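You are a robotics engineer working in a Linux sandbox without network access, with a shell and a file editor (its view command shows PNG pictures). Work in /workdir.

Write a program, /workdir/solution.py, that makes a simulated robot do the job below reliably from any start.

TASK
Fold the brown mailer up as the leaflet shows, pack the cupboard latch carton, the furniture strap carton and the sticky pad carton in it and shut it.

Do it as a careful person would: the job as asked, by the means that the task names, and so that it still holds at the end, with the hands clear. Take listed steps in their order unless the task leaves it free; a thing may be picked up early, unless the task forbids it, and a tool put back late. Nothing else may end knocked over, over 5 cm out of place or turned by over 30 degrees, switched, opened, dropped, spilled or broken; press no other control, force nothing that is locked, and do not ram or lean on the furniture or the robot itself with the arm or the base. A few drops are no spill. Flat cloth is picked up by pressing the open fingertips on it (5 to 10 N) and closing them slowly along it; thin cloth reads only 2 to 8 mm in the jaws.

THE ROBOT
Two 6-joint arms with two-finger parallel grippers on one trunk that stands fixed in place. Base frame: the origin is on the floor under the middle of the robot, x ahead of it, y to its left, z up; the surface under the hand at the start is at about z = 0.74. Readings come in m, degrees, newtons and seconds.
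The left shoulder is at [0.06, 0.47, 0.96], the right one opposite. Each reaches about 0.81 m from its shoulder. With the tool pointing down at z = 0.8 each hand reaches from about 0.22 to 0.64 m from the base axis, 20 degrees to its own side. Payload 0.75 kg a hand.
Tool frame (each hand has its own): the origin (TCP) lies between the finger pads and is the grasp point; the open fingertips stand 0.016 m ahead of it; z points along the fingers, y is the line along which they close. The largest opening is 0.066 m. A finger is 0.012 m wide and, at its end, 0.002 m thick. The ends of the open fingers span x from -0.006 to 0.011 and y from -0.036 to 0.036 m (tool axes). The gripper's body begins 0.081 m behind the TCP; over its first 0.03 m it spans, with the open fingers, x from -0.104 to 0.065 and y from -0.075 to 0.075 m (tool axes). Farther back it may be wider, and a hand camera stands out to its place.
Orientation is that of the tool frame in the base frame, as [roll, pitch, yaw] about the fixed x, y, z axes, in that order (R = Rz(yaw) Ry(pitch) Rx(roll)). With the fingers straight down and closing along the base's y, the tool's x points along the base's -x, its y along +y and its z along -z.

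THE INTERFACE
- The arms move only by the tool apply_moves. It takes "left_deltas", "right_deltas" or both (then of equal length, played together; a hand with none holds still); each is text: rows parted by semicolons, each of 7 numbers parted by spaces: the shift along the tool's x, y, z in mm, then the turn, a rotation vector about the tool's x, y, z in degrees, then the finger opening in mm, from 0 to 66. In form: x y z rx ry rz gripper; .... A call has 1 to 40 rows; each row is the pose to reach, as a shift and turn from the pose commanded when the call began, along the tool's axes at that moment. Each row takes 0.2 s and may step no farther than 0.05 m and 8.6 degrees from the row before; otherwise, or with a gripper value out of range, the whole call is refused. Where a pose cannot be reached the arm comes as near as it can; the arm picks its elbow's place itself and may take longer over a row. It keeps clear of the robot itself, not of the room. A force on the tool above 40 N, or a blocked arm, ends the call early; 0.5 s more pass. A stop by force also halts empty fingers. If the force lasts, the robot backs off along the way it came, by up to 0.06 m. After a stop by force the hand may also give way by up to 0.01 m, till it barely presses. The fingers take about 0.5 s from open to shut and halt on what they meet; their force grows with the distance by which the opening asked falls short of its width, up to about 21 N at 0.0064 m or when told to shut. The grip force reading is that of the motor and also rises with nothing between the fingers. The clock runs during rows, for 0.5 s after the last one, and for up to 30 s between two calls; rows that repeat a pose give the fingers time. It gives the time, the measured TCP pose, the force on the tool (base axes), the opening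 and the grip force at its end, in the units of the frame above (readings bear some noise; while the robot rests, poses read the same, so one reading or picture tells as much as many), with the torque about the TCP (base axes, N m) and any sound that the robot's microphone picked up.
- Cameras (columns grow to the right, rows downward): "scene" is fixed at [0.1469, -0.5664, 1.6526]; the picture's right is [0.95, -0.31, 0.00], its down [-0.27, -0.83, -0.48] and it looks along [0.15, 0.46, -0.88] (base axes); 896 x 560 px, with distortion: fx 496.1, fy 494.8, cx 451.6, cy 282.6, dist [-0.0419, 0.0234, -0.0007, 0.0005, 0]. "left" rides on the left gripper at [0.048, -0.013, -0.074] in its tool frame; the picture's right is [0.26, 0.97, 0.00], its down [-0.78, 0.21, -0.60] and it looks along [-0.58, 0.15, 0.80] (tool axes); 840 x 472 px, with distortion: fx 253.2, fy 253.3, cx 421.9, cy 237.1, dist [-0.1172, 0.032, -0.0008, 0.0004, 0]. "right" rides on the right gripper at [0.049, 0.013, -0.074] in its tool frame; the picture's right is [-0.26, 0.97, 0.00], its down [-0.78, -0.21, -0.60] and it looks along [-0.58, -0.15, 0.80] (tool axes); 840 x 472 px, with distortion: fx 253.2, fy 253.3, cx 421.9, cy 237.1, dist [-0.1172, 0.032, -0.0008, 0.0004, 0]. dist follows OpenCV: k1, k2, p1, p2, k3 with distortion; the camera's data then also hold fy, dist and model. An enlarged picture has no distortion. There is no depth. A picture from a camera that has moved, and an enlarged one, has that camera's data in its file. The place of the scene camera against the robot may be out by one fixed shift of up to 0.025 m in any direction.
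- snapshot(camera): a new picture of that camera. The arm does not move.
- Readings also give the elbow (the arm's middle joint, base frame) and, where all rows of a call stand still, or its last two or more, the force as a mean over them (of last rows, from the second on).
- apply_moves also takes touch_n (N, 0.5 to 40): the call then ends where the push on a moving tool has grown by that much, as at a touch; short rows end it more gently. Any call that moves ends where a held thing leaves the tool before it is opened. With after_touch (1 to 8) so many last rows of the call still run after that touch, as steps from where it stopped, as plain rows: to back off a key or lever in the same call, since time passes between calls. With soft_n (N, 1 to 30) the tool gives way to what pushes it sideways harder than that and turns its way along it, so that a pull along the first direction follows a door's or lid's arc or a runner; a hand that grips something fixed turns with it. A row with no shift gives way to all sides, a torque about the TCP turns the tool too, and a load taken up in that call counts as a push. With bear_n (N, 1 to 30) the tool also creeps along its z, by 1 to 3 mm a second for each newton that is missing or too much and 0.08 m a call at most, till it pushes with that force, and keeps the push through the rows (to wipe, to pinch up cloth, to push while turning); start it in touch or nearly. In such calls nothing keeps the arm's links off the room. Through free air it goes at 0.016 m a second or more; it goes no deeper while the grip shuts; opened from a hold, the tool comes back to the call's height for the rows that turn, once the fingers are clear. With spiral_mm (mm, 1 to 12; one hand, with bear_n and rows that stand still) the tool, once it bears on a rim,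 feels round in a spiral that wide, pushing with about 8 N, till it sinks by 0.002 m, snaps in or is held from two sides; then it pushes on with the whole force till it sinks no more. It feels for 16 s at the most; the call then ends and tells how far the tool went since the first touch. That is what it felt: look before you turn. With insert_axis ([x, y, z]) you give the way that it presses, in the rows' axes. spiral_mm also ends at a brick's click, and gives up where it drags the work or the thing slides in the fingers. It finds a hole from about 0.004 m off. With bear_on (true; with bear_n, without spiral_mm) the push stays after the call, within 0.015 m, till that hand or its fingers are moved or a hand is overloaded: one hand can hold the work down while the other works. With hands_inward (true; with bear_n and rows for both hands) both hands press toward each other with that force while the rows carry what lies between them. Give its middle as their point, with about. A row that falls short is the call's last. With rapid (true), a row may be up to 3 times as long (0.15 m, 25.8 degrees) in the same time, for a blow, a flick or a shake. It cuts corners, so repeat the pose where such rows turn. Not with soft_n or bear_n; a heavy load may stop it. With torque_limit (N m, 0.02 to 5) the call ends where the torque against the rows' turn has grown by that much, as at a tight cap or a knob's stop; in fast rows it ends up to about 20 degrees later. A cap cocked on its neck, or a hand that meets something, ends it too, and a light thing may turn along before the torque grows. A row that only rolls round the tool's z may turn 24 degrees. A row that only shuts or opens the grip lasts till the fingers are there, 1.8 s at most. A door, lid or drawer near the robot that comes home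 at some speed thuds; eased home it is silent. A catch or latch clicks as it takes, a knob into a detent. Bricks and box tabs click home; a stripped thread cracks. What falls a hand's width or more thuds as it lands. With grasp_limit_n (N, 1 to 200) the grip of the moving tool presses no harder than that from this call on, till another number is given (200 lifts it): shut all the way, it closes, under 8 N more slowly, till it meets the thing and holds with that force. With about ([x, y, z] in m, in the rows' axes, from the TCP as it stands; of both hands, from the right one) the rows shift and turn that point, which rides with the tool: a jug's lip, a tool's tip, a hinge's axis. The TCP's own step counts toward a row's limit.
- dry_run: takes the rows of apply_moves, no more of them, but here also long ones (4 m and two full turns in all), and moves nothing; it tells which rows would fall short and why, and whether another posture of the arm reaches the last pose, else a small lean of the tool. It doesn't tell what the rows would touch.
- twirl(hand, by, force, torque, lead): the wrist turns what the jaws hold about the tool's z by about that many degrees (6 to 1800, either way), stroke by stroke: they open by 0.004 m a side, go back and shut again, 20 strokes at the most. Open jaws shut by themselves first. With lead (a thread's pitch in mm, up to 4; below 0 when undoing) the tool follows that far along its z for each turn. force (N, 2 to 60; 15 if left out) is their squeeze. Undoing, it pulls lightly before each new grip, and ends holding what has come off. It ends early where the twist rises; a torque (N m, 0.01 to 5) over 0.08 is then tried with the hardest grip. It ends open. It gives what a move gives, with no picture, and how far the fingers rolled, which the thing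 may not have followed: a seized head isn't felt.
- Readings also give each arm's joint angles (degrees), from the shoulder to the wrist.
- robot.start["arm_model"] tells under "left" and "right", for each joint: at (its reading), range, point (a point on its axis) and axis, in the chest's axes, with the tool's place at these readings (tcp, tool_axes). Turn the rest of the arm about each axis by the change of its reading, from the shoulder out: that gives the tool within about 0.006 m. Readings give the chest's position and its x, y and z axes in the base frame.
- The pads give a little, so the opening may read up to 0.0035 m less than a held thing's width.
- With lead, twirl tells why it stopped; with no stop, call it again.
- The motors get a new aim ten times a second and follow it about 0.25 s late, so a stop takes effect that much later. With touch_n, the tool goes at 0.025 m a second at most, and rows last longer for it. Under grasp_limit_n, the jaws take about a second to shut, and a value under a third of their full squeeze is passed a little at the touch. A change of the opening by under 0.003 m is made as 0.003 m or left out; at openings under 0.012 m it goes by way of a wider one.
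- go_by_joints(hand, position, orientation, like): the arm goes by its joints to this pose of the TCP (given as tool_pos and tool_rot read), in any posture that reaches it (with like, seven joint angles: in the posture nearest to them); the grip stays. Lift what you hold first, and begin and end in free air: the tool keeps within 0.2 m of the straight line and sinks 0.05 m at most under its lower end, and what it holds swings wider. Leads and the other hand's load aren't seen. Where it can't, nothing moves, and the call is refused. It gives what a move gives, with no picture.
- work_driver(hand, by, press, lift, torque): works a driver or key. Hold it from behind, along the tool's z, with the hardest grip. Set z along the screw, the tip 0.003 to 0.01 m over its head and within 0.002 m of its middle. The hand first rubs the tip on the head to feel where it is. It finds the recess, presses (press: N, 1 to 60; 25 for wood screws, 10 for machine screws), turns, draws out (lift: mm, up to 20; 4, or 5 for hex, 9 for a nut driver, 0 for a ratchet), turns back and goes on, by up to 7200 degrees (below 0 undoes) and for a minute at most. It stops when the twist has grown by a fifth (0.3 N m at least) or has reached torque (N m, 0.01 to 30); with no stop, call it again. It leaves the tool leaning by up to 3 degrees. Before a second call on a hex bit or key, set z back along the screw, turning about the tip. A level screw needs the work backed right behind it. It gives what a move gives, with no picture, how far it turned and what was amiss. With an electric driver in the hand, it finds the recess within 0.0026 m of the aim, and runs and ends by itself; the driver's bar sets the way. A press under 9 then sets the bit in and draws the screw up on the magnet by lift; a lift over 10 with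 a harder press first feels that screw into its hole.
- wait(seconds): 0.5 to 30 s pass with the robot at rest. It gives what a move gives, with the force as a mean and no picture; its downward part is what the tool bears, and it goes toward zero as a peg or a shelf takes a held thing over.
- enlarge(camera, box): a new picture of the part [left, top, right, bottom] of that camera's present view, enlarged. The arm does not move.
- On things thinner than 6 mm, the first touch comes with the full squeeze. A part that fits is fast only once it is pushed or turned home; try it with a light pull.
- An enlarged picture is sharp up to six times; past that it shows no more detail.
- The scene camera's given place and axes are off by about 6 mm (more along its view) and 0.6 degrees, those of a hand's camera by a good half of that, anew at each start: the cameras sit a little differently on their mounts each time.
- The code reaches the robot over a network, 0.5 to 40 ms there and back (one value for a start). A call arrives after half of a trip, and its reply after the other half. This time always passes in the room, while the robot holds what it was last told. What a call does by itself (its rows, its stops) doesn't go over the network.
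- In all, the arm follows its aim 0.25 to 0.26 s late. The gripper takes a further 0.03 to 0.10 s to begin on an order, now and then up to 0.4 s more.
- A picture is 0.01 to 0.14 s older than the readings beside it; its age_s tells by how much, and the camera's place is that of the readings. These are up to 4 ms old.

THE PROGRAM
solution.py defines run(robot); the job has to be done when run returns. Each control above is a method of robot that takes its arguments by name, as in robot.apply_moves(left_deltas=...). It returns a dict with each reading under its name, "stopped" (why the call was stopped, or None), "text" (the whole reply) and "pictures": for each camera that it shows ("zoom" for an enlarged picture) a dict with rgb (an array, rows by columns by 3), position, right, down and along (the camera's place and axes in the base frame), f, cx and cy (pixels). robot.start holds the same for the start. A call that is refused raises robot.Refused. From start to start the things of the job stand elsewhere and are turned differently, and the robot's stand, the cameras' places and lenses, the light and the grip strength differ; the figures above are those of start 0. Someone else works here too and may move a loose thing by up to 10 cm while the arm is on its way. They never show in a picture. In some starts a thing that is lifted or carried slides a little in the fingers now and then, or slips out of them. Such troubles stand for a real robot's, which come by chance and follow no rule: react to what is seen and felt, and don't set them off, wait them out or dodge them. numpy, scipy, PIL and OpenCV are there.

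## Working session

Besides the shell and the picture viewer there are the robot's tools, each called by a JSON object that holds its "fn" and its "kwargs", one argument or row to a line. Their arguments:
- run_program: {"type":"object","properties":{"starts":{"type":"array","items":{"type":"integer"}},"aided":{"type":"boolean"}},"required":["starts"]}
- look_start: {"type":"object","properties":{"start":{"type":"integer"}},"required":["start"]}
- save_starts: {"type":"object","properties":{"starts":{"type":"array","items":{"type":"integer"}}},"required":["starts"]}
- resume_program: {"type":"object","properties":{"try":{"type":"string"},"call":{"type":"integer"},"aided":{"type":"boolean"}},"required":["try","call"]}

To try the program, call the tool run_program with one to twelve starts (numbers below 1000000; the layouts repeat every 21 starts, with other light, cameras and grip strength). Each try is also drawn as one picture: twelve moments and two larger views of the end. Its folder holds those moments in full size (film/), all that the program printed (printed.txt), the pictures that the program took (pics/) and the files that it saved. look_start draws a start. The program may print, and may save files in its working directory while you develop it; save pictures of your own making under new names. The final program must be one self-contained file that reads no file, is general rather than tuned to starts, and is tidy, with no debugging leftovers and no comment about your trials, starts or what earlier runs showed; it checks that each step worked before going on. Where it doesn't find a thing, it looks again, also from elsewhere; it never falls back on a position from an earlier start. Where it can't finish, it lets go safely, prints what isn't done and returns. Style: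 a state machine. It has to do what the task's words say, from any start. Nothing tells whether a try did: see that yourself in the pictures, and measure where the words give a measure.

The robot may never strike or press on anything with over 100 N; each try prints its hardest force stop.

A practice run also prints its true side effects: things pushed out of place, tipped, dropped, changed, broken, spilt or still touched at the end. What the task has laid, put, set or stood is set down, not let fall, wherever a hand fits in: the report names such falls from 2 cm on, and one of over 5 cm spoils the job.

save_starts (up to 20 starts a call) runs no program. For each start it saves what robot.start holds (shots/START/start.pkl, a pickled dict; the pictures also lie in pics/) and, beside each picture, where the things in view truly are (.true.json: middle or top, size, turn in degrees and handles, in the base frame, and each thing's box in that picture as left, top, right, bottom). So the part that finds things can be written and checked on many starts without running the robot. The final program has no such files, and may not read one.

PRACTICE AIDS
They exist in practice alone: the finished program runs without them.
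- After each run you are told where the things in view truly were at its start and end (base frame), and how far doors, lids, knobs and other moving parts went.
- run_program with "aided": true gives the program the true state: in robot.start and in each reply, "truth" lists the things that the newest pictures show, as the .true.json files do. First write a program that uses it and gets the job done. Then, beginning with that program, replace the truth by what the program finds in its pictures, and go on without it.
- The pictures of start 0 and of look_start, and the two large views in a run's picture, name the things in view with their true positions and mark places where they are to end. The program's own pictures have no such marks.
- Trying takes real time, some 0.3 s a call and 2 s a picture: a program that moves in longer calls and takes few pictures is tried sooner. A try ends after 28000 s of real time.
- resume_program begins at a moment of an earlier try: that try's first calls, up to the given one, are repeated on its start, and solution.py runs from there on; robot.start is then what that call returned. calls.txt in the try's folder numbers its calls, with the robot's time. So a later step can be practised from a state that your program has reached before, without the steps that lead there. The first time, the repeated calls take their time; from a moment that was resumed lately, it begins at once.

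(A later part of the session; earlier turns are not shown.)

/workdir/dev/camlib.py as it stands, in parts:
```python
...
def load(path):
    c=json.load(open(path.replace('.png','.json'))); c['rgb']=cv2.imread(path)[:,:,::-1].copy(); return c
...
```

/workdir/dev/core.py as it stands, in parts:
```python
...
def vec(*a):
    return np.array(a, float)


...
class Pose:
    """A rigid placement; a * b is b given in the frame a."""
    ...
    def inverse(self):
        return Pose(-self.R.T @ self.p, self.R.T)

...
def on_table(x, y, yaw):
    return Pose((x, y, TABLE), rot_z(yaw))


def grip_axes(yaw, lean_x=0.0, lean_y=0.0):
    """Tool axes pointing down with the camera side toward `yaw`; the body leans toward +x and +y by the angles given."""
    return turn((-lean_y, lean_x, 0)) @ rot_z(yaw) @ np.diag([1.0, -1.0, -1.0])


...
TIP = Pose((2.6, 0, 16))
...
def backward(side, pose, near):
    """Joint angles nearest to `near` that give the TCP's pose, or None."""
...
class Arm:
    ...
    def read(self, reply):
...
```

```bash
cd /workdir/dev; cat core.py
```

```text
import numpy as np
import cv2
from scipy.ndimage import map_coordinates
from scipy.optimize import least_squares
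from scipy.spatial.transform import Rotation

# Lengths are in millimetres and angles in degrees throughout.

# ---------------------------------------------------------------- geometry

X, Y, Z = np.eye(3)
TABLE = 740.0


def vec(*a):
    return np.array(a, float)


def unit(v):
    v = np.asarray(v, float)
    return v / np.linalg.norm(v, axis=-1, keepdims=True)


def cos(a):
    return np.cos(np.radians(a))


def sin(a):
    return np.sin(np.radians(a))


def atan2(y, x):
    return np.degrees(np.arctan2(y, x))


def wrap(a, period=360.0):
    return (a + period / 2) % period - period / 2


def turn(v):
    """Rotation matrix of a rotation vector."""
    return cv2.Rodrigues(np.radians(np.asarray(v, float)))[0]


def turn_vector(R):
    return np.degrees(Rotation.from_matrix(R).as_rotvec())


def rot_x(a):
    c, s = cos(a), sin(a)
    return np.array([[1, 0, 0], [0, c, -s], [0, s, c]])


def rot_y(a):
    c, s = cos(a), sin(a)
    return np.array([[c, 0, s], [0, 1, 0], [-s, 0, c]])


def rot_z(a):
    c, s = cos(a), sin(a)
    return np.array([[c, -s, 0], [s, c, 0], [0, 0, 1]])


class Pose:
    """A rigid placement; a * b is b given in the frame a."""

    def __init__(self, p=(0, 0, 0), R=None):
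        self.p = np.array(p, float)
        self.R = np.eye(3) if R is None else R

    def __mul__(self, other):
        return Pose(self.p + self.R @ other.p, self.R @ other.R)

    def __call__(self, points):
        return np.asarray(points, float) @ self.R.T + self.p

    def inverse(self):
        return Pose(-self.R.T @ self.p, self.R.T)

    def shifted(self, d):
        return Pose(self.p + d, self.R)

    def nudged(self, x):
        """Shifted by x[:3] and turned about its own origin by x[3:]."""
        return Pose(self.p + x[:3], turn(x[3:]) @ self.R)

    def minus(self, other):
        return np.r_[self.p - other.p, turn_vector(self.R @ other.R.T)]


def on_table(x, y, yaw):
    return Pose((x, y, TABLE), rot_z(yaw))


def grip_axes(yaw, lean_x=0.0, lean_y=0.0):
    """Tool axes pointing down with the camera side toward `yaw`; the body leans toward +x and +y by the angles given."""
    return turn((-lean_y, lean_x, 0)) @ rot_z(yaw) @ np.diag([1.0, -1.0, -1.0])


class Trouble(Exception):
    """A step cannot go on as planned."""


# ---------------------------------------------------------------- arms

SIDE = {"left": 1, "right": -1}
UPPER_ARM, FOREARM, HAND = vec(59.55, 0, 300), 300.0, 199.8
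FLANGE = np.array([[0, 0, 1.0], [0, 1, 0], [-1, 0, 0]])
TIP = Pose((2.6, 0, 16))
JOINT_LOW = vec(-170, -100, 14, -168, -100, -170)
JOINT_HIGH = vec(170, 68, 175, 168, 122, 170)
FRICTION = vec(0.16, 0.76, 0.42, 0.14, 0.2, 0.14)
SAG = vec(0, -0.85, 0, 0, 0, 0)
STIFFNESS = vec(4.0, 5.0, 3.6, 0.8, 2.0, 0.8) * 1000
CALIBRATION_SPREAD = np.r_[1, 1, 1.5, 3, 3, 4, [1.0] * 3, [0.4] * 3, [3.0] * 3, [0.5] * 3]
WORK_MIDDLE = vec(330, 0, TABLE)


def forward(side, q):
    """Pose of the TCP, and a point on each joint's axis with its direction."""
    shoulder = vec(60, 470 * side, 960)
    waist = rot_z(-side * q[0])
    upper = waist @ rot_y(q[1])
    lower = upper @ rot_y(q[2] - 90)
    elbow = shoulder + upper @ UPPER_ARM
    wrist = elbow + lower[:, 0] * FOREARM
    rolled = lower @ rot_x(-side * q[3])
    hand = rolled @ rot_y(q[4]) @ rot_x(-side * q[5])
    points = np.array([shoulder, shoulder, elbow, wrist, wrist, wrist])
    axes = np.array([-side * Z, waist[:, 1], waist[:, 1], -side * lower[:, 0], rolled[:, 1], -side * hand[:, 0]])
    return Pose(wrist + hand[:, 0] * HAND, hand @ FLANGE), points, axes


def backward(side, pose, near):
    """Joint angles nearest to `near` that give the TCP's pose, or None."""
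    w = pose.p - pose.R[:, 2] * HAND - vec(60, 470 * side, 960)
    reach, span, upper = np.hypot(w[0], w[1]), np.linalg.norm(w), np.linalg.norm(UPPER_ARM)
    if span >= upper + FOREARM:
        return None
    waist = atan2(w[1], w[0])
    rise = atan2(w[2], reach) + np.degrees(np.arccos((upper ** 2 + span ** 2 - FOREARM ** 2) / (2 * upper * span)))
    shoulder = atan2(UPPER_ARM[2], UPPER_ARM[0]) - rise
    pitch = atan2(upper * sin(rise) - w[2], reach - upper * cos(rise))
    M = (rot_z(waist) @ rot_y(pitch)).T @ pose.R @ FLANGE.T
    bend = np.degrees(np.arccos(np.clip(M[0, 0], -1, 1)))
    roll, spin = -side * atan2(M[1, 0], -M[2, 0]), -side * atan2(M[0, 1], M[0, 2])
    arm = [-side * waist, shoulder, pitch + 90 - shoulder]
    options = [vec(*arm, near[3] + wrap(roll + flip - near[3]), sign * bend, near[5] + wrap(spin + flip - near[5]))
               for flip, sign in ((0, 1), (180, -1))]
    return min(options, key=lambda q: np.abs(q - near).sum())


class Arm:
    """One arm: its readings, its calibration and the aim last sent to it. Poses are those of the fingertips' middle."""

    def __init__(self, name, reply):
        self.name, self.side = name, SIDE[name]
        self.calibration = np.zeros(18)
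        self.eye = Pose((48.6, -12.9 * self.side, -74.1), unit(np.array(
            [[0.2559 * self.side, 0.9667, 0], [-0.7758, 0.2053 * self.side, -0.5966], [-0.5768, 0.1527 * self.side, 0.8025]])).T)
        self.read(reply)
        self.opening = self.width
        self.rest_at(self.joints)

    def read(self, reply):
        angles = np.delete(np.array(reply[self.name + "_joint angles"], float), 2)
        tcp = Pose(np.array(reply[self.name + "_tool_pos"]) * 1000,
                   Rotation.from_euler("xyz", reply[self.name + "_tool_rot"], degrees=True).as_matrix())
        pose, points, axes = forward(self.side, angles)
        J = np.vstack([np.radians(np.cross(axes, pose.p - points)).T / 0.06, axes.T / 0.04])
        error = tcp.minus(pose) / np.repeat([0.06, 0.04], 3)
        self.joints = angles + np.linalg.solve(J.T @ J + np.eye(6) / 0.04 ** 2, J.T @ error)
        self.width = reply[self.name + "_gripper_width"] * 1000
        self.force = np.array(reply[self.name + "_wrist_force"], float)

    def rest_at(self, q):
        self.aim, self.wanted, self.drag = q.copy(), q.copy(), np.zeros(6)

    def frames(self, calibration=None):
        c = self.calibration if calibration is None else calibration
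        stand = Pose(WORK_MIDDLE + c[12:15], turn(c[15:18])) * Pose(-WORK_MIDDLE)
        return stand, c[:6], Pose(c[6:9], turn(c[9:12])) * TIP

    def pose_at(self, q, calibration=None):
        stand, offsets, tool = self.frames(calibration)
        return stand * forward(self.side, q + offsets)[0] * tool

    def joints_for(self, pose, near):
        stand, offsets, tool = self.frames()
        q = backward(self.side, stand.inverse() * pose * tool.inverse(), near + offsets)
        return None if q is None else q - offsets

    @property
    def pose(self):
        return self.pose_at(self.joints)

    @property
    def goal(self):
        return self.pose_at(self.wanted)

    def camera_pose(self):
        return self.pose * TIP.inverse() * self.eye

    def yielding(self, q, push):
        """How far the joints' aim has to lie beyond q for the fingertips to push with the given force."""
        pose, points, axes = forward(self.side, q)
        return np.cross(axes, (pose * TIP).p - points) @ push / STIFFNESS


class Way:
    """A waypoint; what is left out stays as it was. `push` is a force to exert there, `dwell` a number of rows to stay."""

    def __init__(self, pose=None, opening=None, push=None, step=None, dwell=0):
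        self.pose, self.opening, self.push, self.step, self.dwell = pose, opening, push, step, dwell


class Motion:
    """Turns waypoints into rows, leading each joint's aim by its friction."""

    def __init__(self, robot):
        self.robot = robot
        self.arms = {name: Arm(name, robot.start) for name in SIDE}
        self.push = {name: np.zeros(3) for name in SIDE}
        self.reply = robot.start

    def take(self, reply):
        self.reply = reply
        for arm in self.arms.values():
            arm.read(reply)

    def plan(self, arm, ways, step):
        """Rows (joints, opening, push) along the waypoints; raises Trouble where the arm cannot follow."""
        pose, q, opening, push, rows = arm.goal, arm.wanted, arm.opening, self.push[arm.name], []
        for way in ways:
            way = Way(way) if isinstance(way, Pose) else way
            target = way.pose or pose
            end_push = push if way.push is None else np.asarray(way.push, float)
            opening = opening if way.opening is None else way.opening
            d = target.minus(pose)
            pace = way.step or step
            count = int(np.ceil(max(np.linalg.norm(d[:3]) / pace, np.linalg.norm(d[3:]) / min(6.5, pace),
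                                    np.linalg.norm(end_push - push) / 3, 1) - 1e-3))
            for i in range(1, count + 1):
                after = arm.joints_for(pose.nudged(d * i / count), q)
                if after is None or (after < JOINT_LOW).any() or (after > JOINT_HIGH).any() or np.abs(after - q).max() > 40:
                    raise Trouble(f"the {arm.name} arm cannot reach {np.round(target.p)}")
                q = after
                rows.append((q, opening, push + (end_push - push) * i / count))
            rows += [rows[-1]] * way.dwell
            pose, push = target, end_push
        return rows

    def send(self, aims, **options):
        """aims: for each arm a list of (joint aim, opening)."""
        for first in range(0, max(map(len, aims.values())), 40):
            text = {}
            for arm, rows in aims.items():
                origin = forward(arm.side, arm.aim)[0].inverse()
                steps = [(origin * forward(arm.side, q)[0], opening) for q, opening in rows[first:first + 40]]
                text[arm.name + "_deltas"] = "; ".join(
                    " ".join(f"{x:.3f}" for x in (*s.p, *turn_vector(s.R), np.clip(opening, 0, 66))) for s, opening in steps)
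            self.take(self.robot.apply_moves(**text, **options))
            for arm, rows in aims.items():
                arm.aim, arm.opening = rows[first:first + 40][-1]
            if self.reply["stopped"] or "short" in self.reply["text"]:
                for arm in aims:
                    arm.rest_at(arm.joints)
                    self.push[arm.name] = np.zeros(3)
                raise Trouble(f"a move ended early: {self.reply['stopped'] or self.reply['text']}")

    def move(self, paths, step=25.0, free=True, **options):
        """Plays the waypoints of one arm or of both together; `free` tells that they end without a load."""
        plans = {arm: self.plan(arm, ways, step) for arm, ways in paths.items()}
        length = max(map(len, plans.values()))
        aims = {}
        for arm, rows in plans.items():
            aims[arm] = []
            for q, opening, push in rows + [rows[-1]] * (length - len(rows)):
                arm.drag = np.clip(arm.drag + (q - arm.wanted) / 0.08, -1, 1)
                arm.wanted, self.push[arm.name] = q, push
                aims[arm].append((q + SAG + FRICTION * arm.drag + arm.yielding(q, push), opening))
        self.send(aims, **options)
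        for arm in plans:
            if free and not self.push[arm.name].any():
                arm.aim = arm.aim - 0.6 * np.clip(arm.wanted - arm.joints, -1, 1) * np.abs(arm.drag)

    def settle(self, arm, within=0.7, tries=4):
        """Brings a free arm to its goal by correcting the aim of each joint that is off."""
        for _ in range(tries):
            if np.linalg.norm(arm.pose.p - arm.goal.p) < within:
                return
            error = arm.wanted - arm.joints
            off = np.abs(error) > vec(0.04, 0.04, 0.05, 0.12, 0.08, 0.3)
            arm.drag = np.where(off, np.sign(error), arm.drag)
            self.send({arm: [(np.where(off, arm.wanted + SAG + 0.9 * FRICTION * arm.drag, arm.aim), arm.opening)]})
            arm.aim = arm.aim - 0.8 * off * np.clip(arm.wanted - arm.joints, -1, 1)

    def swing(self, arm, pose, near=None):
        """Goes to a pose in free air by the joints, which also makes the arm's aim known exactly."""
        q = arm.joints_for(pose, arm.wanted if near is None else near)
        if q is None:
            raise Trouble(f"the {arm.name} arm cannot reach {np.round(pose.p)}")
        tcp = forward(arm.side, q)[0]
        self.take(self.robot.go_by_joints(
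            hand=arm.name, position=(tcp.p / 1000).tolist(),
            orientation=Rotation.from_matrix(tcp.R).as_euler("xyz", degrees=True).tolist(), like=np.insert(q, 2, 0).tolist()))
        arm.rest_at(arm.joints)
        self.push[arm.name] = np.zeros(3)
```

```bash
cd /workdir/dev; cat vision0.py; cat devtools.py; cat e1.py; cat mont.py
```

```text
# ---------------------------------------------------------------- pictures

class View:
    """A picture with the pose and the lens of its camera."""

    def __init__(self, picture, pose=None):
        self.rgb = np.asarray(picture["rgb"])
        axes = np.array([picture["right"], picture["down"], picture["along"]], float).T
        self.pose = pose or Pose(np.array(picture["position"], float) * 1000, Rotation.from_matrix(axes).as_matrix())
        self.focal = vec(picture["f"], picture.get("fy", picture["f"]))
        self.centre = vec(picture["cx"], picture["cy"])
        self.lens = np.array(picture.get("dist") if picture.get("dist") is not None else np.zeros(5), float)
        self.smooth = cv2.GaussianBlur(self.rgb.astype(np.float32), (0, 0), 0.7)
        self.tan = self.smooth @ np.float32([0.6, 1.0, -1.1])

    def pixels(self, points, pose=None):
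        pose = pose or self.pose
        local = (points - pose.p) @ pose.R
        depth = np.maximum(local[..., 2], 1.0)
        x, y = np.clip(local[..., 0] / depth, -3, 3), np.clip(local[..., 1] / depth, -3, 3)
        k1, k2, p1, p2, k3 = self.lens
        r2 = x * x + y * y
        radial = 1 + r2 * (k1 + r2 * (k2 + r2 * k3))
        return np.stack([x * radial + 2 * p1 * x * y + p2 * (r2 + 2 * x * x),
                         y * radial + p1 * (r2 + 2 * y * y) + 2 * p2 * x * y], -1) * self.focal + self.centre

    def inside(self, pixels, margin=3):
        height, width = self.tan.shape
        return ((pixels > margin) & (pixels < vec(width, height) - 1 - margin)).all(-1)

    def normals(self, points, along, outward, pose=None):
        """Pixels of edge points, and the edges' unit normals in the picture, on the side of `outward`."""
        pixels = self.pixels(points, pose)
        t = self.pixels(points + 0.1 * along, pose) - pixels
        n = np.stack([-t[:, 1], t[:, 0]], 1) / (np.linalg.norm(t, axis=1, keepdims=True) + 1e-12)
        side = np.sum(n * (self.pixels(points + 0.1 * outward, pose) - pixels), 1)
        return pixels, n * np.where(side < 0, -1, 1)[:, None]


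def sample(image, pixels):
    flat = pixels.reshape(-1, pixels.shape[-2], 2).astype(np.float32)
    values = cv2.remap(image, flat, None, cv2.INTER_LINEAR, borderMode=cv2.BORDER_REPLICATE)
    return values.reshape(pixels.shape[:-1] + image.shape[2:])


def seek_steps(image, pixels, normals, radius, bright):
    """Where along each normal the image steps down from above `bright`, and by how much."""
    s = np.arange(-radius - 2, radius + 2.01, 0.5)
    v = sample(image, pixels[:, None] + normals[:, None] * s[:, None])
    drop, s = (v[:, 2:-6] - v[:, 6:-2]) * (v[:, :-8] > bright), s[4:-4]
    k = np.clip(np.argmax(drop * np.exp(-0.7 * (s / radius) ** 2), 1), 1, len(s) - 2)
    before, peak, after = (drop[np.arange(len(k)), k + i] for i in (-1, 0, 1))
    curve = np.minimum(before - 2 * peak + after, -1e-6)
    return s[k] + 0.5 * np.clip(0.5 * (before - after) / curve, -1, 1), peak


def robust_step(J, offsets, noise, prior, x):
    """One step of a robust linear fit, drawn toward x = 0 by the information `prior`."""
    step = np.zeros(len(x))
    for i in range(8):
        weights = (1 + ((offsets - J @ step) / noise) ** 2) ** (-1 if i < 3 else -2) / noise ** 2
        information = (J * weights[:, None]).T @ J
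        step = np.linalg.solve(information + prior, (J * weights[:, None]).T @ offsets - prior @ x)
    return step, offsets - J @ step, information


def along_edges(corners, step, shortest=4.5):
    """Points along a polyline, with its direction at each."""
    points, directions = [], []
    for a, b in zip(corners[:-1], corners[1:]):
        length = np.linalg.norm(b - a)
        count = max(1, int(length / step)) if length >= shortest else 0
        points += [a + (b - a) * (i + 0.5) / count for i in range(count)]
        directions += [(b - a) / length] * count
    return np.reshape(points, (-1, len(corners[0]))), np.reshape(directions, (-1, len(corners[0])))


def fit_camera(view, pose, points, along, outward, spread, radii):
    """Moves the camera till the edges given lie on steps from tan to dark; gives its pose, the edges met and their information."""
    bright, x, prior = np.percentile(view.tan, 97), np.zeros(6), np.diag(1 / np.asarray(spread, float) ** 2)
    for radius in radii:
        now = pose.nudged(x)
        pixels, normals = view.normals(points, along, outward, now)
        seen = np.flatnonzero(view.inside(pixels))
        if len(seen) < 20:
            return pose, 0, 1, np.zeros((6, 6))
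        offsets, strength = seek_steps(view.tan, pixels[seen], normals[seen], radius, 0.7 * bright)
        seen, offsets = seen[strength > 0.12 * bright], offsets[strength > 0.12 * bright]
        J = np.stack([np.sum((view.pixels(points[seen], now.nudged(0.01 * e)) - pixels[seen]) * normals[seen], 1) / 0.01
                      for e in np.eye(6)], 1)
        step, rest, information = robust_step(J, offsets, max(0.5, radius / 5), prior, x)
        x += step
    return pose.nudged(x), int((np.abs(rest) < 1).sum()), max(len(rest), 1), information


# ---------------------------------------------------------------- hand cameras against the fingers

def finger_edges(width):
    """Points on the open fingers' outline as the hand camera sees it, in the tool's frame."""
    lines = [((7.5, 0, 16), (-2.3, -0.1, 15.6), (0, 1, 0)),
             ((-2.3, -0.1, 15.6), (-13.0, 2.9, -13.6), (1, 0, 0)),
             ((7.6, 1.7, 15.9), (12.0, 11.8, -6.7), (-1, 0, 0))]
    parts = []
    for mirror in (vec(1, 1, 1), vec(1, -1, 1)):
        for a, b, inward in lines:
            points, along = along_edges((np.array([a, b]) + (0, width / 2, 0)) * mirror, 1.0)
            parts.append((points[1:-1], along[1:-1], np.tile(inward * mirror, (len(points) - 2, 1))))
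    return [np.vstack(p) for p in zip(*parts)]


def fit_eye(arm, view):
    """Finds the hand camera's true place on the gripper from the open fingers, seen against the card."""
    points, along, inward = finger_edges(arm.width)
    coarse = cv2.GaussianBlur(view.tan, (0, 0), 3)

    def contrast(shift):
        pixels, normals = view.normals(points[::3], along[::3], inward[::3], arm.eye.shifted(shift))
        v = sample(coarse, np.stack([pixels - 3 * normals, pixels + 3 * normals], 1))
        return np.mean(v[:, 0] - v[:, 1])

    shifts = [arm.eye.R @ (a, b, c) for a in range(-10, 11, 2) for b in range(-10, 11, 2) for c in range(-16, 17, 4)]
    start = arm.eye.shifted(max(shifts, key=contrast))
    eye, met, tried, _ = fit_camera(view, start, points, along, inward, [5] * 3 + [0.15] * 3, (8, 5, 3, 2, 2))
    return (eye, met) if met > 0.6 * len(points) else (None, met)


# ---------------------------------------------------------------- the flat blank

CARD = 2.8
HALF_OUTLINE = np.array([
    (-115, 0), (-117.5, 7), (-125.4, 10.5), (-125.4, 90.7), (-123.1, 90.7), (-121.7, 116), (-107.9, 141.5), (-63, 141.5),
    (-59.6, 138), (-59.6, 93), (-57.9, 96), (-57.9, 163.5), (-53.6, 163.5), (-51, 234.8), (51, 234.8), (53.6, 163.5),
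    (57.9, 163.5), (57.9, 96), (59.6, 93), (59.6, 138), (63, 141.5), (107.9, 141.5), (121.7, 116), (123.1, 90.7),
    (125.8, 90.7), (125.8, 82.5), (128.5, 82.5), (129, 90), (132.5, 100), (146, 119), (160, 131.5), (174, 141), (207.3, 141),
    (228, 82.5), (235.3, 82.5), (235.3, 77), (278, 77), (288, 74), (295, 67), (297.5, 57), (297.5, 0)])
OUTLINE = np.vstack([HALF_OUTLINE, (HALF_OUTLINE * (1, -1))[-2::-1]])
SLOT = np.array([(17.8, 83.7), (41.3, 83.7), (41.3, 88.5), (17.8, 88.5), (17.8, 83.7)])
SLOTS = [(SLOT * (a, b))[::a * b] for a in (1, -1) for b in (1, -1)]


def blank_edges():
    points, along = (np.vstack(p) for p in zip(*(along_edges(line, 4.0) for line in [OUTLINE] + SLOTS)))
    keep = ~((np.abs(points[:, 1]) > 234) & (np.abs(np.abs(points[:, 0]) - 29.5) < 12.5))
    along = np.c_[along, np.zeros(len(along))][keep]
    return np.c_[points, np.full(len(points), CARD)][keep], along, np.cross(Z, along)


BLANK_EDGES = blank_edges()


def camera_over_blank(view, blank, spread=(10, 10, 10, 3.5, 3.5, 3.5), radii=(30, 30, 22, 16, 12, 8, 6, 4, 3, 3, 3)):
    """The camera's pose in the flat blank's frame, with the fit's information, or None."""
    pose, met, tried, information = fit_camera(view, blank.inverse() * view.pose, *BLANK_EDGES, spread, radii)
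    return (pose, information) if met >= 120 and met > 0.8 * tried else None


def calibrate(arms, sights, blank):
    """Fits both arms' errors and the blank's place to the sights: (arm, joints, camera pose over the blank, information)."""
    floor = np.diag(np.repeat([0.3, 0.07], 3) ** 2)
    weights = [np.linalg.cholesky(np.linalg.inv(np.linalg.inv(s[3] + 1e-6 * np.eye(6)) + floor)).T for s in sights]

    def misfits(x):
        flat = on_table(*x[36:]).inverse()
        return np.array([w @ (flat * arm.pose_at(q, x[:18] if arm is arms[0] else x[18:36]) * TIP.inverse() * arm.eye).minus(seen)
                         for (arm, q, seen, _), w in zip(sights, weights)])

    def costs(x):
        return np.r_[misfits(x).ravel(), x[:36] / np.tile(CALIBRATION_SPREAD, 2)]

    x = np.r_[arms[0].calibration, arms[1].calibration, blank.p[:2], atan2(blank.R[1, 0], blank.R[0, 0])]
    x = least_squares(costs, x, method="lm").x
    x = least_squares(costs, x, loss="soft_l1", f_scale=2.5).x
    arms[0].calibration, arms[1].calibration = x[:18], x[18:36]
    return on_table(*x[36:]), np.sqrt((misfits(x) ** 2).mean(1))


# ---- development helpers
import pickle, time, os, json
np.set_printoptions(precision=2, suppress=True, linewidth=170)
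LOG = []


def rep(m, arm, tag='', frame=None):
    p = arm.pose.p if frame is None else frame.inverse()(arm.pose.p)
    print(tag, arm.name[0], 't%.1f' % m.reply['t'], 'tip', np.round(p, 1), 'err', np.round(arm.pose.minus(arm.goal)[:3], 1), 'F', arm.force, 'w%.1f' % arm.width)


class Counted:
    def __init__(s, robot, n=0):
        s.robot, s.n, s.start, s.Refused, s.truth = robot, n, robot.start, robot.Refused, {}
        s.note(robot.start)
    def note(s, r):
        s.fresh = set()
        for t in r.get('truth') or []:
            s.truth[t['name'].replace('brown mailer ', '')] = t; s.fresh.add(t['name'].replace('brown mailer ', ''))
    def __getattr__(s, name):
        def call(**kw):
            s.n += 1
            r = getattr(s.robot, name)(**kw)
            if r.get('pictures'): s.note(r)
            for k in ('sound', 'sounds', 'heard'):
                if k in r: print('SOUND', r[k])
            return r
        return call


def checkpoint(m, name, **extra):
    m.take(m.robot.wait(seconds=0.5))
    pickle.dump(dict(n=m.robot.n, arms={k: {a: (v.__dict__ if isinstance(v, Pose) else v) for a, v in A.__dict__.items()} for k, A in m.arms.items()}, push=m.push,
                     extra={k: (v.__dict__ if isinstance(v, Pose) else v) for k, v in extra.items()}), open(f'ck_{name}.pkl', 'wb'))
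    print('CHECKPOINT', name, 'call', m.robot.n)


def restore(robot, path):
    d = pickle.load(open(path, 'rb'))
    m = Motion(Counted(robot, d['n']))
    un = lambda v: Pose(v['p'], v['R']) if isinstance(v, dict) and set(v) == {'p', 'R'} else v
    for k, A in m.arms.items():
        now = A.joints
        A.__dict__.update({a: un(v) for a, v in d['arms'][k].items()})
        if abs(now - A.joints).max() > .2: print('MISMATCH', now - A.joints)
    m.push = d['push']
    return m, {k: un(v) for k, v in d['extra'].items()}


def shot(m, arm, tag=''):
    r = m.robot.snapshot(camera=arm.name)
    v = View(r['pictures'][arm.name], arm.camera_pose())
    logpic(m, r['pictures'][arm.name], v.pose, tag, arm.name)
    return v


def logpic(m, pic, pose, tag, cam):
    LOG.append(dict(tag=tag, cam=cam, pic=pic, pose=(pose.p, pose.R), truth={k: m.robot.truth[k] for k in m.robot.fresh}, hands={k: (A.pose.p, A.pose.R, A.width) for k, A in m.arms.items()}))
    pickle.dump(LOG[-1], open('pic%03d.pkl' % len(LOG), 'wb'))


def angles(m):
    T = m.robot.truth; sh = lambda k: ''.join(w[0] for w in k.split()) if ' ' in k else k
    b = T.get('brown mailer')
    return ' '.join('%s=%d' % (sh(k), T[k]['now']) for k in sorted(m.robot.fresh) if 'now' in T[k] and abs(T[k]['now']) > 0.5) + (' | base %s %s tilt %s' % (b['centre'], b['yaw'] + 90, b['tilt']) if 'brown mailer' in m.robot.fresh else '')


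SCENE = []


def film(m, P, size=420, tag=''):
    if not SCENE: SCENE.append(View(m.robot.snapshot(camera='scene')['pictures']['scene']))
    v = SCENE[0]; c = v.pixels(np.array(P, float)); w = size / np.linalg.norm(P - v.pose.p) * v.focal[0] / 2
    r = m.robot.enlarge(camera='scene', box=[int(x) for x in (c[0] - w, c[1] - w * .625, c[0] + w, c[1] + w * .625)])
    im = np.ascontiguousarray(r['pictures']['zoom']['rgb'][:, :, ::-1])
    logpic(m, r['pictures']['zoom'], v.pose, tag, 'scene')
    cv2.imwrite('f%03d_%s.png' % (len(LOG), tag), im)
    print('  [%d %s]' % (len(LOG), tag), angles(m))
def run(robot):
    robot=Counted(robot); m=Motion(robot); L,R=m.arms['left'],m.arms['right']
    t=robot.truth['brown mailer']; blank=on_table(t['centre'][0]*1000,t['centre'][1]*1000,t['yaw']+90)
    m.swing(R,Pose((300,-400,940),grip_axes(180)))
    sights=[]
    for A,s in ((L,1),(R,-1)):
        for k,(x,y,z,yaw,lx,ly) in enumerate([(340,90,830,120,0,5),(300,60,880,170,-5,0),(380,40,800,130,-15,20),(300,120,790,90,0,25),(400,120,840,60,15,0),(440,80,800,10,10,10),(280,30,800,190,15,5),(350,160,870,100,0,-15),(330,60,790,40,-10,15)]):
            P=Pose((x,y*s+blank.p[1]/2,z),grip_axes(s*yaw,lx,s*ly))
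            try: m.move({A:[Way(P,66)]},step=35)
            except Trouble as e: print(k,e); continue
            rep(m,A); m.settle(A); rep(m,A,'    s')
            v=shot(m,A)
            if k==0:
                eye,met=fit_eye(A,v); print('eye',met,eye.p,turn_vector(eye.R@A.eye.R.T)); A.eye=eye; v.pose=A.camera_pose()
            f=camera_over_blank(v,blank)
            if f: sights.append((A,A.joints.copy(),*f))
            else: print('no fit',k)
        m.move({A:[Pose((330,300*s,900),grip_axes(140*s))]},step=35)
    blank,mis=calibrate([L,R],sights,blank); print(blank.p,atan2(blank.R[1,0],blank.R[0,0]),mis,L.calibration,R.calibration,sep='\n')
    checkpoint(m,'cal',blank=blank)
import sys,cv2,numpy as np
def mont(ims,cols,w=None,out='/workdir/v/a.png'):
    w=w or min(ims[0].shape[1],1792//cols); h=int(w*0.628); T=[]
    for im in ims:
        s=min(w/im.shape[1],h/im.shape[0]); r=cv2.resize(im,None,fx=s,fy=s,interpolation=cv2.INTER_AREA if s<1 else cv2.INTER_CUBIC)[:h,:w]
        t=np.zeros((h,w,3),np.uint8); t[:r.shape[0],:r.shape[1]]=r; T.append(t)
    while len(T)%cols: T.append(0*T[0])
    cv2.imwrite(out,np.vstack([np.hstack(T[i:i+cols]) for i in range(0,len(T),cols)]))
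if __name__=='__main__':
    ims=[]
    for f in sys.argv[2:]:
        im=cv2.imread(f); im=(255*(im/255.)**0.75).astype(np.uint8); cv2.putText(im,f.split('/')[-1][:-4],(5,25),0,0.8,(0,255,255),2); ims.append(im)
    mont(ims,int(sys.argv[1]))
```

View /workdir/start0/pics/000_scene.png

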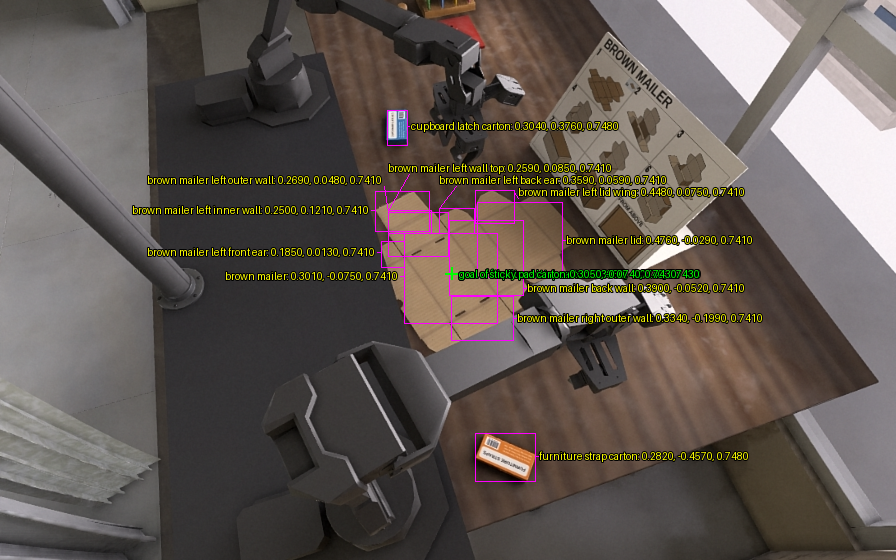

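```bash
cd /workdir; ls; ls v runs runs/009_start2 | head -100; cat runs/009_start2/printed.txt | tail -30
```

```text
dev
pics
poses.npy
runs
shots
solution.py
start0
v
runs:
002_start2
003_start11
004_start18
005_start18
006_start18
007_start18
008_start18
008_start8
009_start2

runs/009_start2:
calls.txt
ck_cal.pkl
film
film.png
pic001.pkl
pic002.pkl
pic003.pkl
pic004.pkl
pic005.pkl
pic006.pkl
pic007.pkl
pic008.pkl
pic009.pkl
pic010.pkl
pic011.pkl
pic012.pkl
pic013.pkl
pic014.pkl
pic015.pkl
pic016.pkl
pics
printed.txt
solution.py

v:
a.png
sc0.png
sc12.png
sc16.png
sc4.png
sc8.png
    s l t29.9 tip [438.3  63.9 797.8] err [-1.7  1.4 -2.2] F [ 1.6 -2.5  0.9] w66.0
6 the left arm cannot reach [280.  12. 800.]
 l t33.5 tip [349.8 144.1 869.7] err [-0.2  1.6 -0.3] F [ 3.4 -4.6 -1.4] w66.0
    s l t36.5 tip [349.4 144.5 867.5] err [-0.6  2.  -2.5] F [-1.9  3.7  0.7] w66.0
 l t39.3 tip [330.4  41.9 789.6] err [ 0.4 -0.6 -0.4] F [-0.8 -0.4  1.8] w66.0
    s l t42.4 tip [330.3  42.6 790. ] err [ 0.3  0.1 -0. ] F [ 3.5 -4.  -2.3] w66.0
 r t48.8 tip [ 339.9 -111.4  832.4] err [-0.1 -3.9  2.4] F [-4.1 -3.8  0. ] w66.0
    s r t51.7 tip [ 339.6 -107.8  829.2] err [-0.4 -0.3 -0.8] F [-3.6 -4.1  0.1] w66.0
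eye 114 [ 46.45  12.64 -73.41] [ 0.16 -0.05 -0.2 ]
 r t54.1 tip [300.3 -78.2 880. ] err [ 0.3 -0.7  0. ] F [ 0.1 -0.3 -2.4] w66.0
    s r t56.3 tip [299.9 -78.  879.8] err [-0.1 -0.5 -0.2] F [ 3.6  5.3 -1.4] w66.0
 r t58.3 tip [381.5 -59.3 800.2] err [ 1.5 -1.8  0.2] F [1.4 0.8 1.7] w66.0
    s r t61.3 tip [381.5 -57.8 800.4] err [ 1.5 -0.3  0.4] F [ 3.5  4.8 -3. ] w66.0
 r t63.2 tip [ 302.4 -135.   792.5] err [2.4 2.5 2.5] F [ 2.9  2.8 -4. ] w66.0
    s r t66.3 tip [ 299.5 -137.7  789.8] err [-0.5 -0.2 -0.2] F [-2.5 -2.3  1. ] w66.0
 r t68.5 tip [ 401.  -137.8  838.7] err [ 1.  -0.3 -1.3] F [-5.6 -4.1 -0.6] w66.0
    s r t71.4 tip [ 400.  -137.3  838.9] err [ 0.   0.2 -1.1] F [ 6.6  4.5 -1.7] w66.0
 r t73.9 tip [440.1 -96.7 801.9] err [0.1 0.8 1.9] F [-6.2 -3.6  0.3] w66.0
    s r t76.8 tip [ 440.6 -100.1  798.7] err [ 0.6 -2.6 -1.3] F [ 5.1  3.5 -2.1] w66.0
6 the right arm cannot reach [280. -48. 800.]
 r t80.4 tip [ 349.6 -179.1  869.9] err [-0.4 -1.6 -0.1] F [ 3.6  4.1 -1. ] w66.0
    s r t82.6 tip [ 350.2 -177.2  870.2] err [0.2 0.3 0.2] F [-0.1  0.4  1.5] w66.0
 r t85.4 tip [329.6 -78.6 789.3] err [-0.4 -1.1 -0.7] F [0.7 0.9 1.8] w66.0
    s r t88.5 tip [330.9 -77.1 791. ] err [0.9 0.4 1. ] F [ 1.5  0.8 -3.7] w66.0
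[319.27 -31.73 740.  ]
-18.206184761111555
[1.41 0.74 0.45 0.79 0.63 1.12 1.09 0.94 1.08 0.86 0.52 0.6  0.63 0.62 0.79]
[ 1.15  0.7   0.13 -5.17  1.03  7.22  0.29  0.3  -0.01  0.   -0.1  -0.06  0.17 -3.78  0.43  0.46 -0.82  0.14]
[ 1.61  0.69 -0.43 -3.58  0.01  0.28  0.37 -0.26 -0.53  0.02 -0.24  0.   -0.17  3.78  1.39  0.05 -0.17 -0.14]
CHECKPOINT cal call 95
```

```bash
cd /workdir/dev; cat > k.py <<'EOF'
exec(open('/workdir/dev/core.py').read())
np.set_printoptions(precision=1, suppress=True, linewidth=170)
def ik(side,pose,near=None):
    q=backward(side,pose*TIP.inverse(),vec(30,0,100,0,70,0) if near is None else near)
    return q
EOF
python3 - <<'EOF'
exec(open('/workdir/dev/k.py').read())
import pickle,json,glob
for t in json.load(open(glob.glob('/workdir/shots/2/pics/*scene.true.json')[0])) if glob.glob('/workdir/shots/2/pics/*scene.true.json') else []:
    print(t)
B=on_table(319.3,-31.7,-18.2)
for ly in (0,-15,-25,-35,-45,-60):
    for yaw in (180,0):
        print(ly,yaw,ik(-1,B*Pose((0,-235,5),grip_axes(yaw,0,ly))))
print(ik(1,B*Pose((0,30,3),grip_axes(90,0,15))))
EOF
ls /workdir/shots/2 /workdir/shots/2/pics
```

```text
time_s
things
0 180 [ 48.7  17.7 135.1   0.   27.2  66.9]
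0 0 [  49.6   17.5  135.5    0.    27.  -112.2]
-15 180 [ 43.3  14.5 145.6  47.    9.7  15.7]
-15 0 [  44.4   14.3  146.1 -132.2   -9.2   16. ]
-25 180 [ 38.6  15.5 151.6 121.7  15.8 -63.4]
-25 0 [ 39.8  15.4 152.2 -55.4 -15.8 -65.1]
-35 180 [ 32.8  20.1 156.2 -42.5 -32.2  94.3]
-35 0 [ 34.2  20.1 156.9 -40.5 -32.6 -86.5]
-45 180 [ 26.2  28.5 158.9 -40.9 -50.4  83.1]
-45 0 [ 27.6  28.7 159.6 140.7  51.2  82.6]
-60 180 [  15.8   45.6  158.2  131.9   74.8 -110.3]
-60 0 [ 17.   46.2 158.8 133.2  76.   69.1]
[ 56.   47.3  76.6  16.   47.9 -62.2]
/workdir/shots/2:
pics
start.pkl

/workdir/shots/2/pics:
000_left.json
000_left.png
000_left.true.json
000_right.json
000_right.png
000_right.true.json
000_scene.json
000_scene.png
000_scene.true.json
```

```bash
cd /workdir/dev; python3 - <<'EOF'
exec(open('/workdir/dev/k.py').read())
import json
for t in json.load(open('/workdir/shots/2/pics/000_scene.true.json'))['things']:
    print({k:v for k,v in t.items() if k not in('box',)})
B=on_table(319.3,-31.7,-18.2)
for ly in (0,15,25,35,45,60):
    for yaw in (180,0):
        print(ly,yaw,ik(1,B*Pose((0,235,5),grip_axes(yaw,0,ly))))
print(ik(-1,B*Pose((0,-30,3),grip_axes(-90,0,-15))))
print(ik(-1,B*Pose((0,-30,3),grip_axes(180,0,-15))))
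EOF
```

```text
{'name': 'brown mailer', 'centre': [0.323, -0.035, 0.741], 'size': [0.186, 0.113, 0.003], 'yaw': -109.0, 'tilt': 0, 'foot_top_z': [0.74, 0.743]}
{'name': 'cupboard latch carton', 'centre': [0.394, 0.347, 0.748], 'size': [0.105, 0.05, 0.017], 'yaw': -29.0, 'tilt': 0, 'foot_top_z': [0.74, 0.757]}
{'name': 'brown mailer inside', 'top': [0.327, -0.036, 0.743], 'size': [0.142, 0.086], 'yaw': -109.0}
{'name': 'furniture strap carton', 'centre': [0.433, -0.279, 0.748], 'size': [0.095, 0.046, 0.016], 'yaw': 149.0, 'tilt': 0, 'foot_top_z': [0.74, 0.756]}
{'name': 'sticky pad carton', 'centre': [0.417, -0.375, 0.748], 'size': [0.07, 0.042, 0.016], 'yaw': 26.0, 'tilt': 0, 'foot_top_z': [0.74, 0.756]}
{'name': 'brown mailer left front ear', 'centre': [0.275, 0.103, 0.741], 'handles': [[0.285, 0.12, 0.741]], 'moves': 'turns', 'axis': [0.95, -0.32, 0.0], 'pivot': [0.265, 0.08, 0.741], 'now': -0.0, 'shut_open': [90.0, 0.0]}
{'name': 'brown mailer left outer wall', 'centre': [0.364, 0.087, 0.741], 'moves': 'turns', 'axis': [0.95, -0.32, 0.0], 'pivot': [0.353, 0.054, 0.741], 'now': -0.0, 'shut_open': [90.0, 0.0]}
{'name': 'brown mailer front wall', 'centre': [0.237, -0.006, 0.741], 'moves': 'turns', 'axis': [0.32, 0.95, 0.0], 'pivot': [0.269, -0.017, 0.741], 'now': 0.0, 'shut_open': [90.0, 0.0]}
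{'name': 'brown mailer left wall top', 'centre': [0.376, 0.123, 0.741], 'moves': 'turns', 'axis': [0.95, -0.32, 0.0], 'pivot': [0.375, 0.119, 0.741], 'now': 0.0, 'shut_open': [90.0, 0.0]}
{'name': 'brown mailer left inner wall', 'centre': [0.388, 0.158, 0.741], 'handles': [[0.396, 0.183, 0.741]], 'moves': 'turns', 'axis': [0.95, -0.32, 0.0], 'pivot': [0.377, 0.126, 0.741], 'now': 0.0, 'shut_open': [90.0, 0.0]}
{'name': 'brown mailer right inner wall', 'centre': [0.258, -0.227, 0.741], 'handles': [[0.25, -0.252, 0.741]], 'moves': 'turns', 'axis': [-0.95, 0.32, 0.0], 'pivot': [0.269, -0.195, 0.741], 'now': 0.0, 'shut_open': [90.0, 0.0]}
{'name': 'brown mailer right wall top', 'centre': [0.27, -0.192, 0.741], 'moves': 'turns', 'axis': [-0.95, 0.32, 0.0], 'pivot': [0.271, -0.188, 0.741], 'now': 0.0, 'shut_open': [90.0, 0.0]}
{'name': 'brown mailer right back ear', 'centre': [0.371, -0.172, 0.741], 'handles': [[0.361, -0.189, 0.741]], 'moves': 'turns', 'axis': [-0.95, 0.32, 0.0], 'pivot': [0.381, -0.149, 0.741], 'now': 0.0, 'shut_open': [90.0, 0.0]}
{'name': 'brown mailer right outer wall', 'centre': [0.282, -0.156, 0.741], 'moves': 'turns', 'axis': [-0.95, 0.32, 0.0], 'pivot': [0.293, -0.123, 0.741], 'now': -0.0, 'shut_open': [90.0, 0.0]}
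{'name': 'brown mailer left back ear', 'centre': [0.445, 0.046, 0.741], 'handles': [[0.447, 0.065, 0.741]], 'moves': 'turns', 'axis': [0.95, -0.32, 0.0], 'pivot': [0.439, 0.021, 0.741], 'now': 0.0, 'shut_open': [90.0, 0.0]}
{'name': 'brown mailer right lid wing', 'centre': [0.459, -0.194, 0.741], 'handles': [[0.461, -0.223, 0.741]], 'moves': 'turns', 'axis': [-0.95, 0.32, 0.0], 'pivot': [0.466, -0.169, 0.741], 'now': 0.0, 'shut_open': [90.0, 0.0]}
0 180 [39.8 35.3 99.1  0.  45.6 21.6]
0 0 [  40.1   34.6  100.4    0.    45.  -158.1]
15 180 [ 32.7  34.  103.7  22.6  40.7  -2.6]
15 0 [ 32.9  33.4 105.   22.9  40.  177.2]
25 180 [ 27.9  34.9 105.5  38.6  41.9 -20. ]
25 0 [ 28.   34.3 106.9  39.1  41.3 159.4]
35 180 [ 23.4  37.2 106.3  52.   46.4 -35.1]
35 0 [ 23.5  36.6 107.6  52.6  45.9 144.1]
45 180 [ 19.3  40.8 105.9  62.   53.2 -46.7]
45 0 [ 19.3  40.2 107.2  62.5  52.9 132.4]
60 180 [ 14.5  48.  103.4  71.5  65.7 -58.4]
60 0 [ 14.4  47.6 104.7  71.9  65.4 120.7]
[ 57.   35.4 101.3   7.8  29.1 -21.2]
[ 56.6  35.2 101.7   8.1  28.8  68.1]
```

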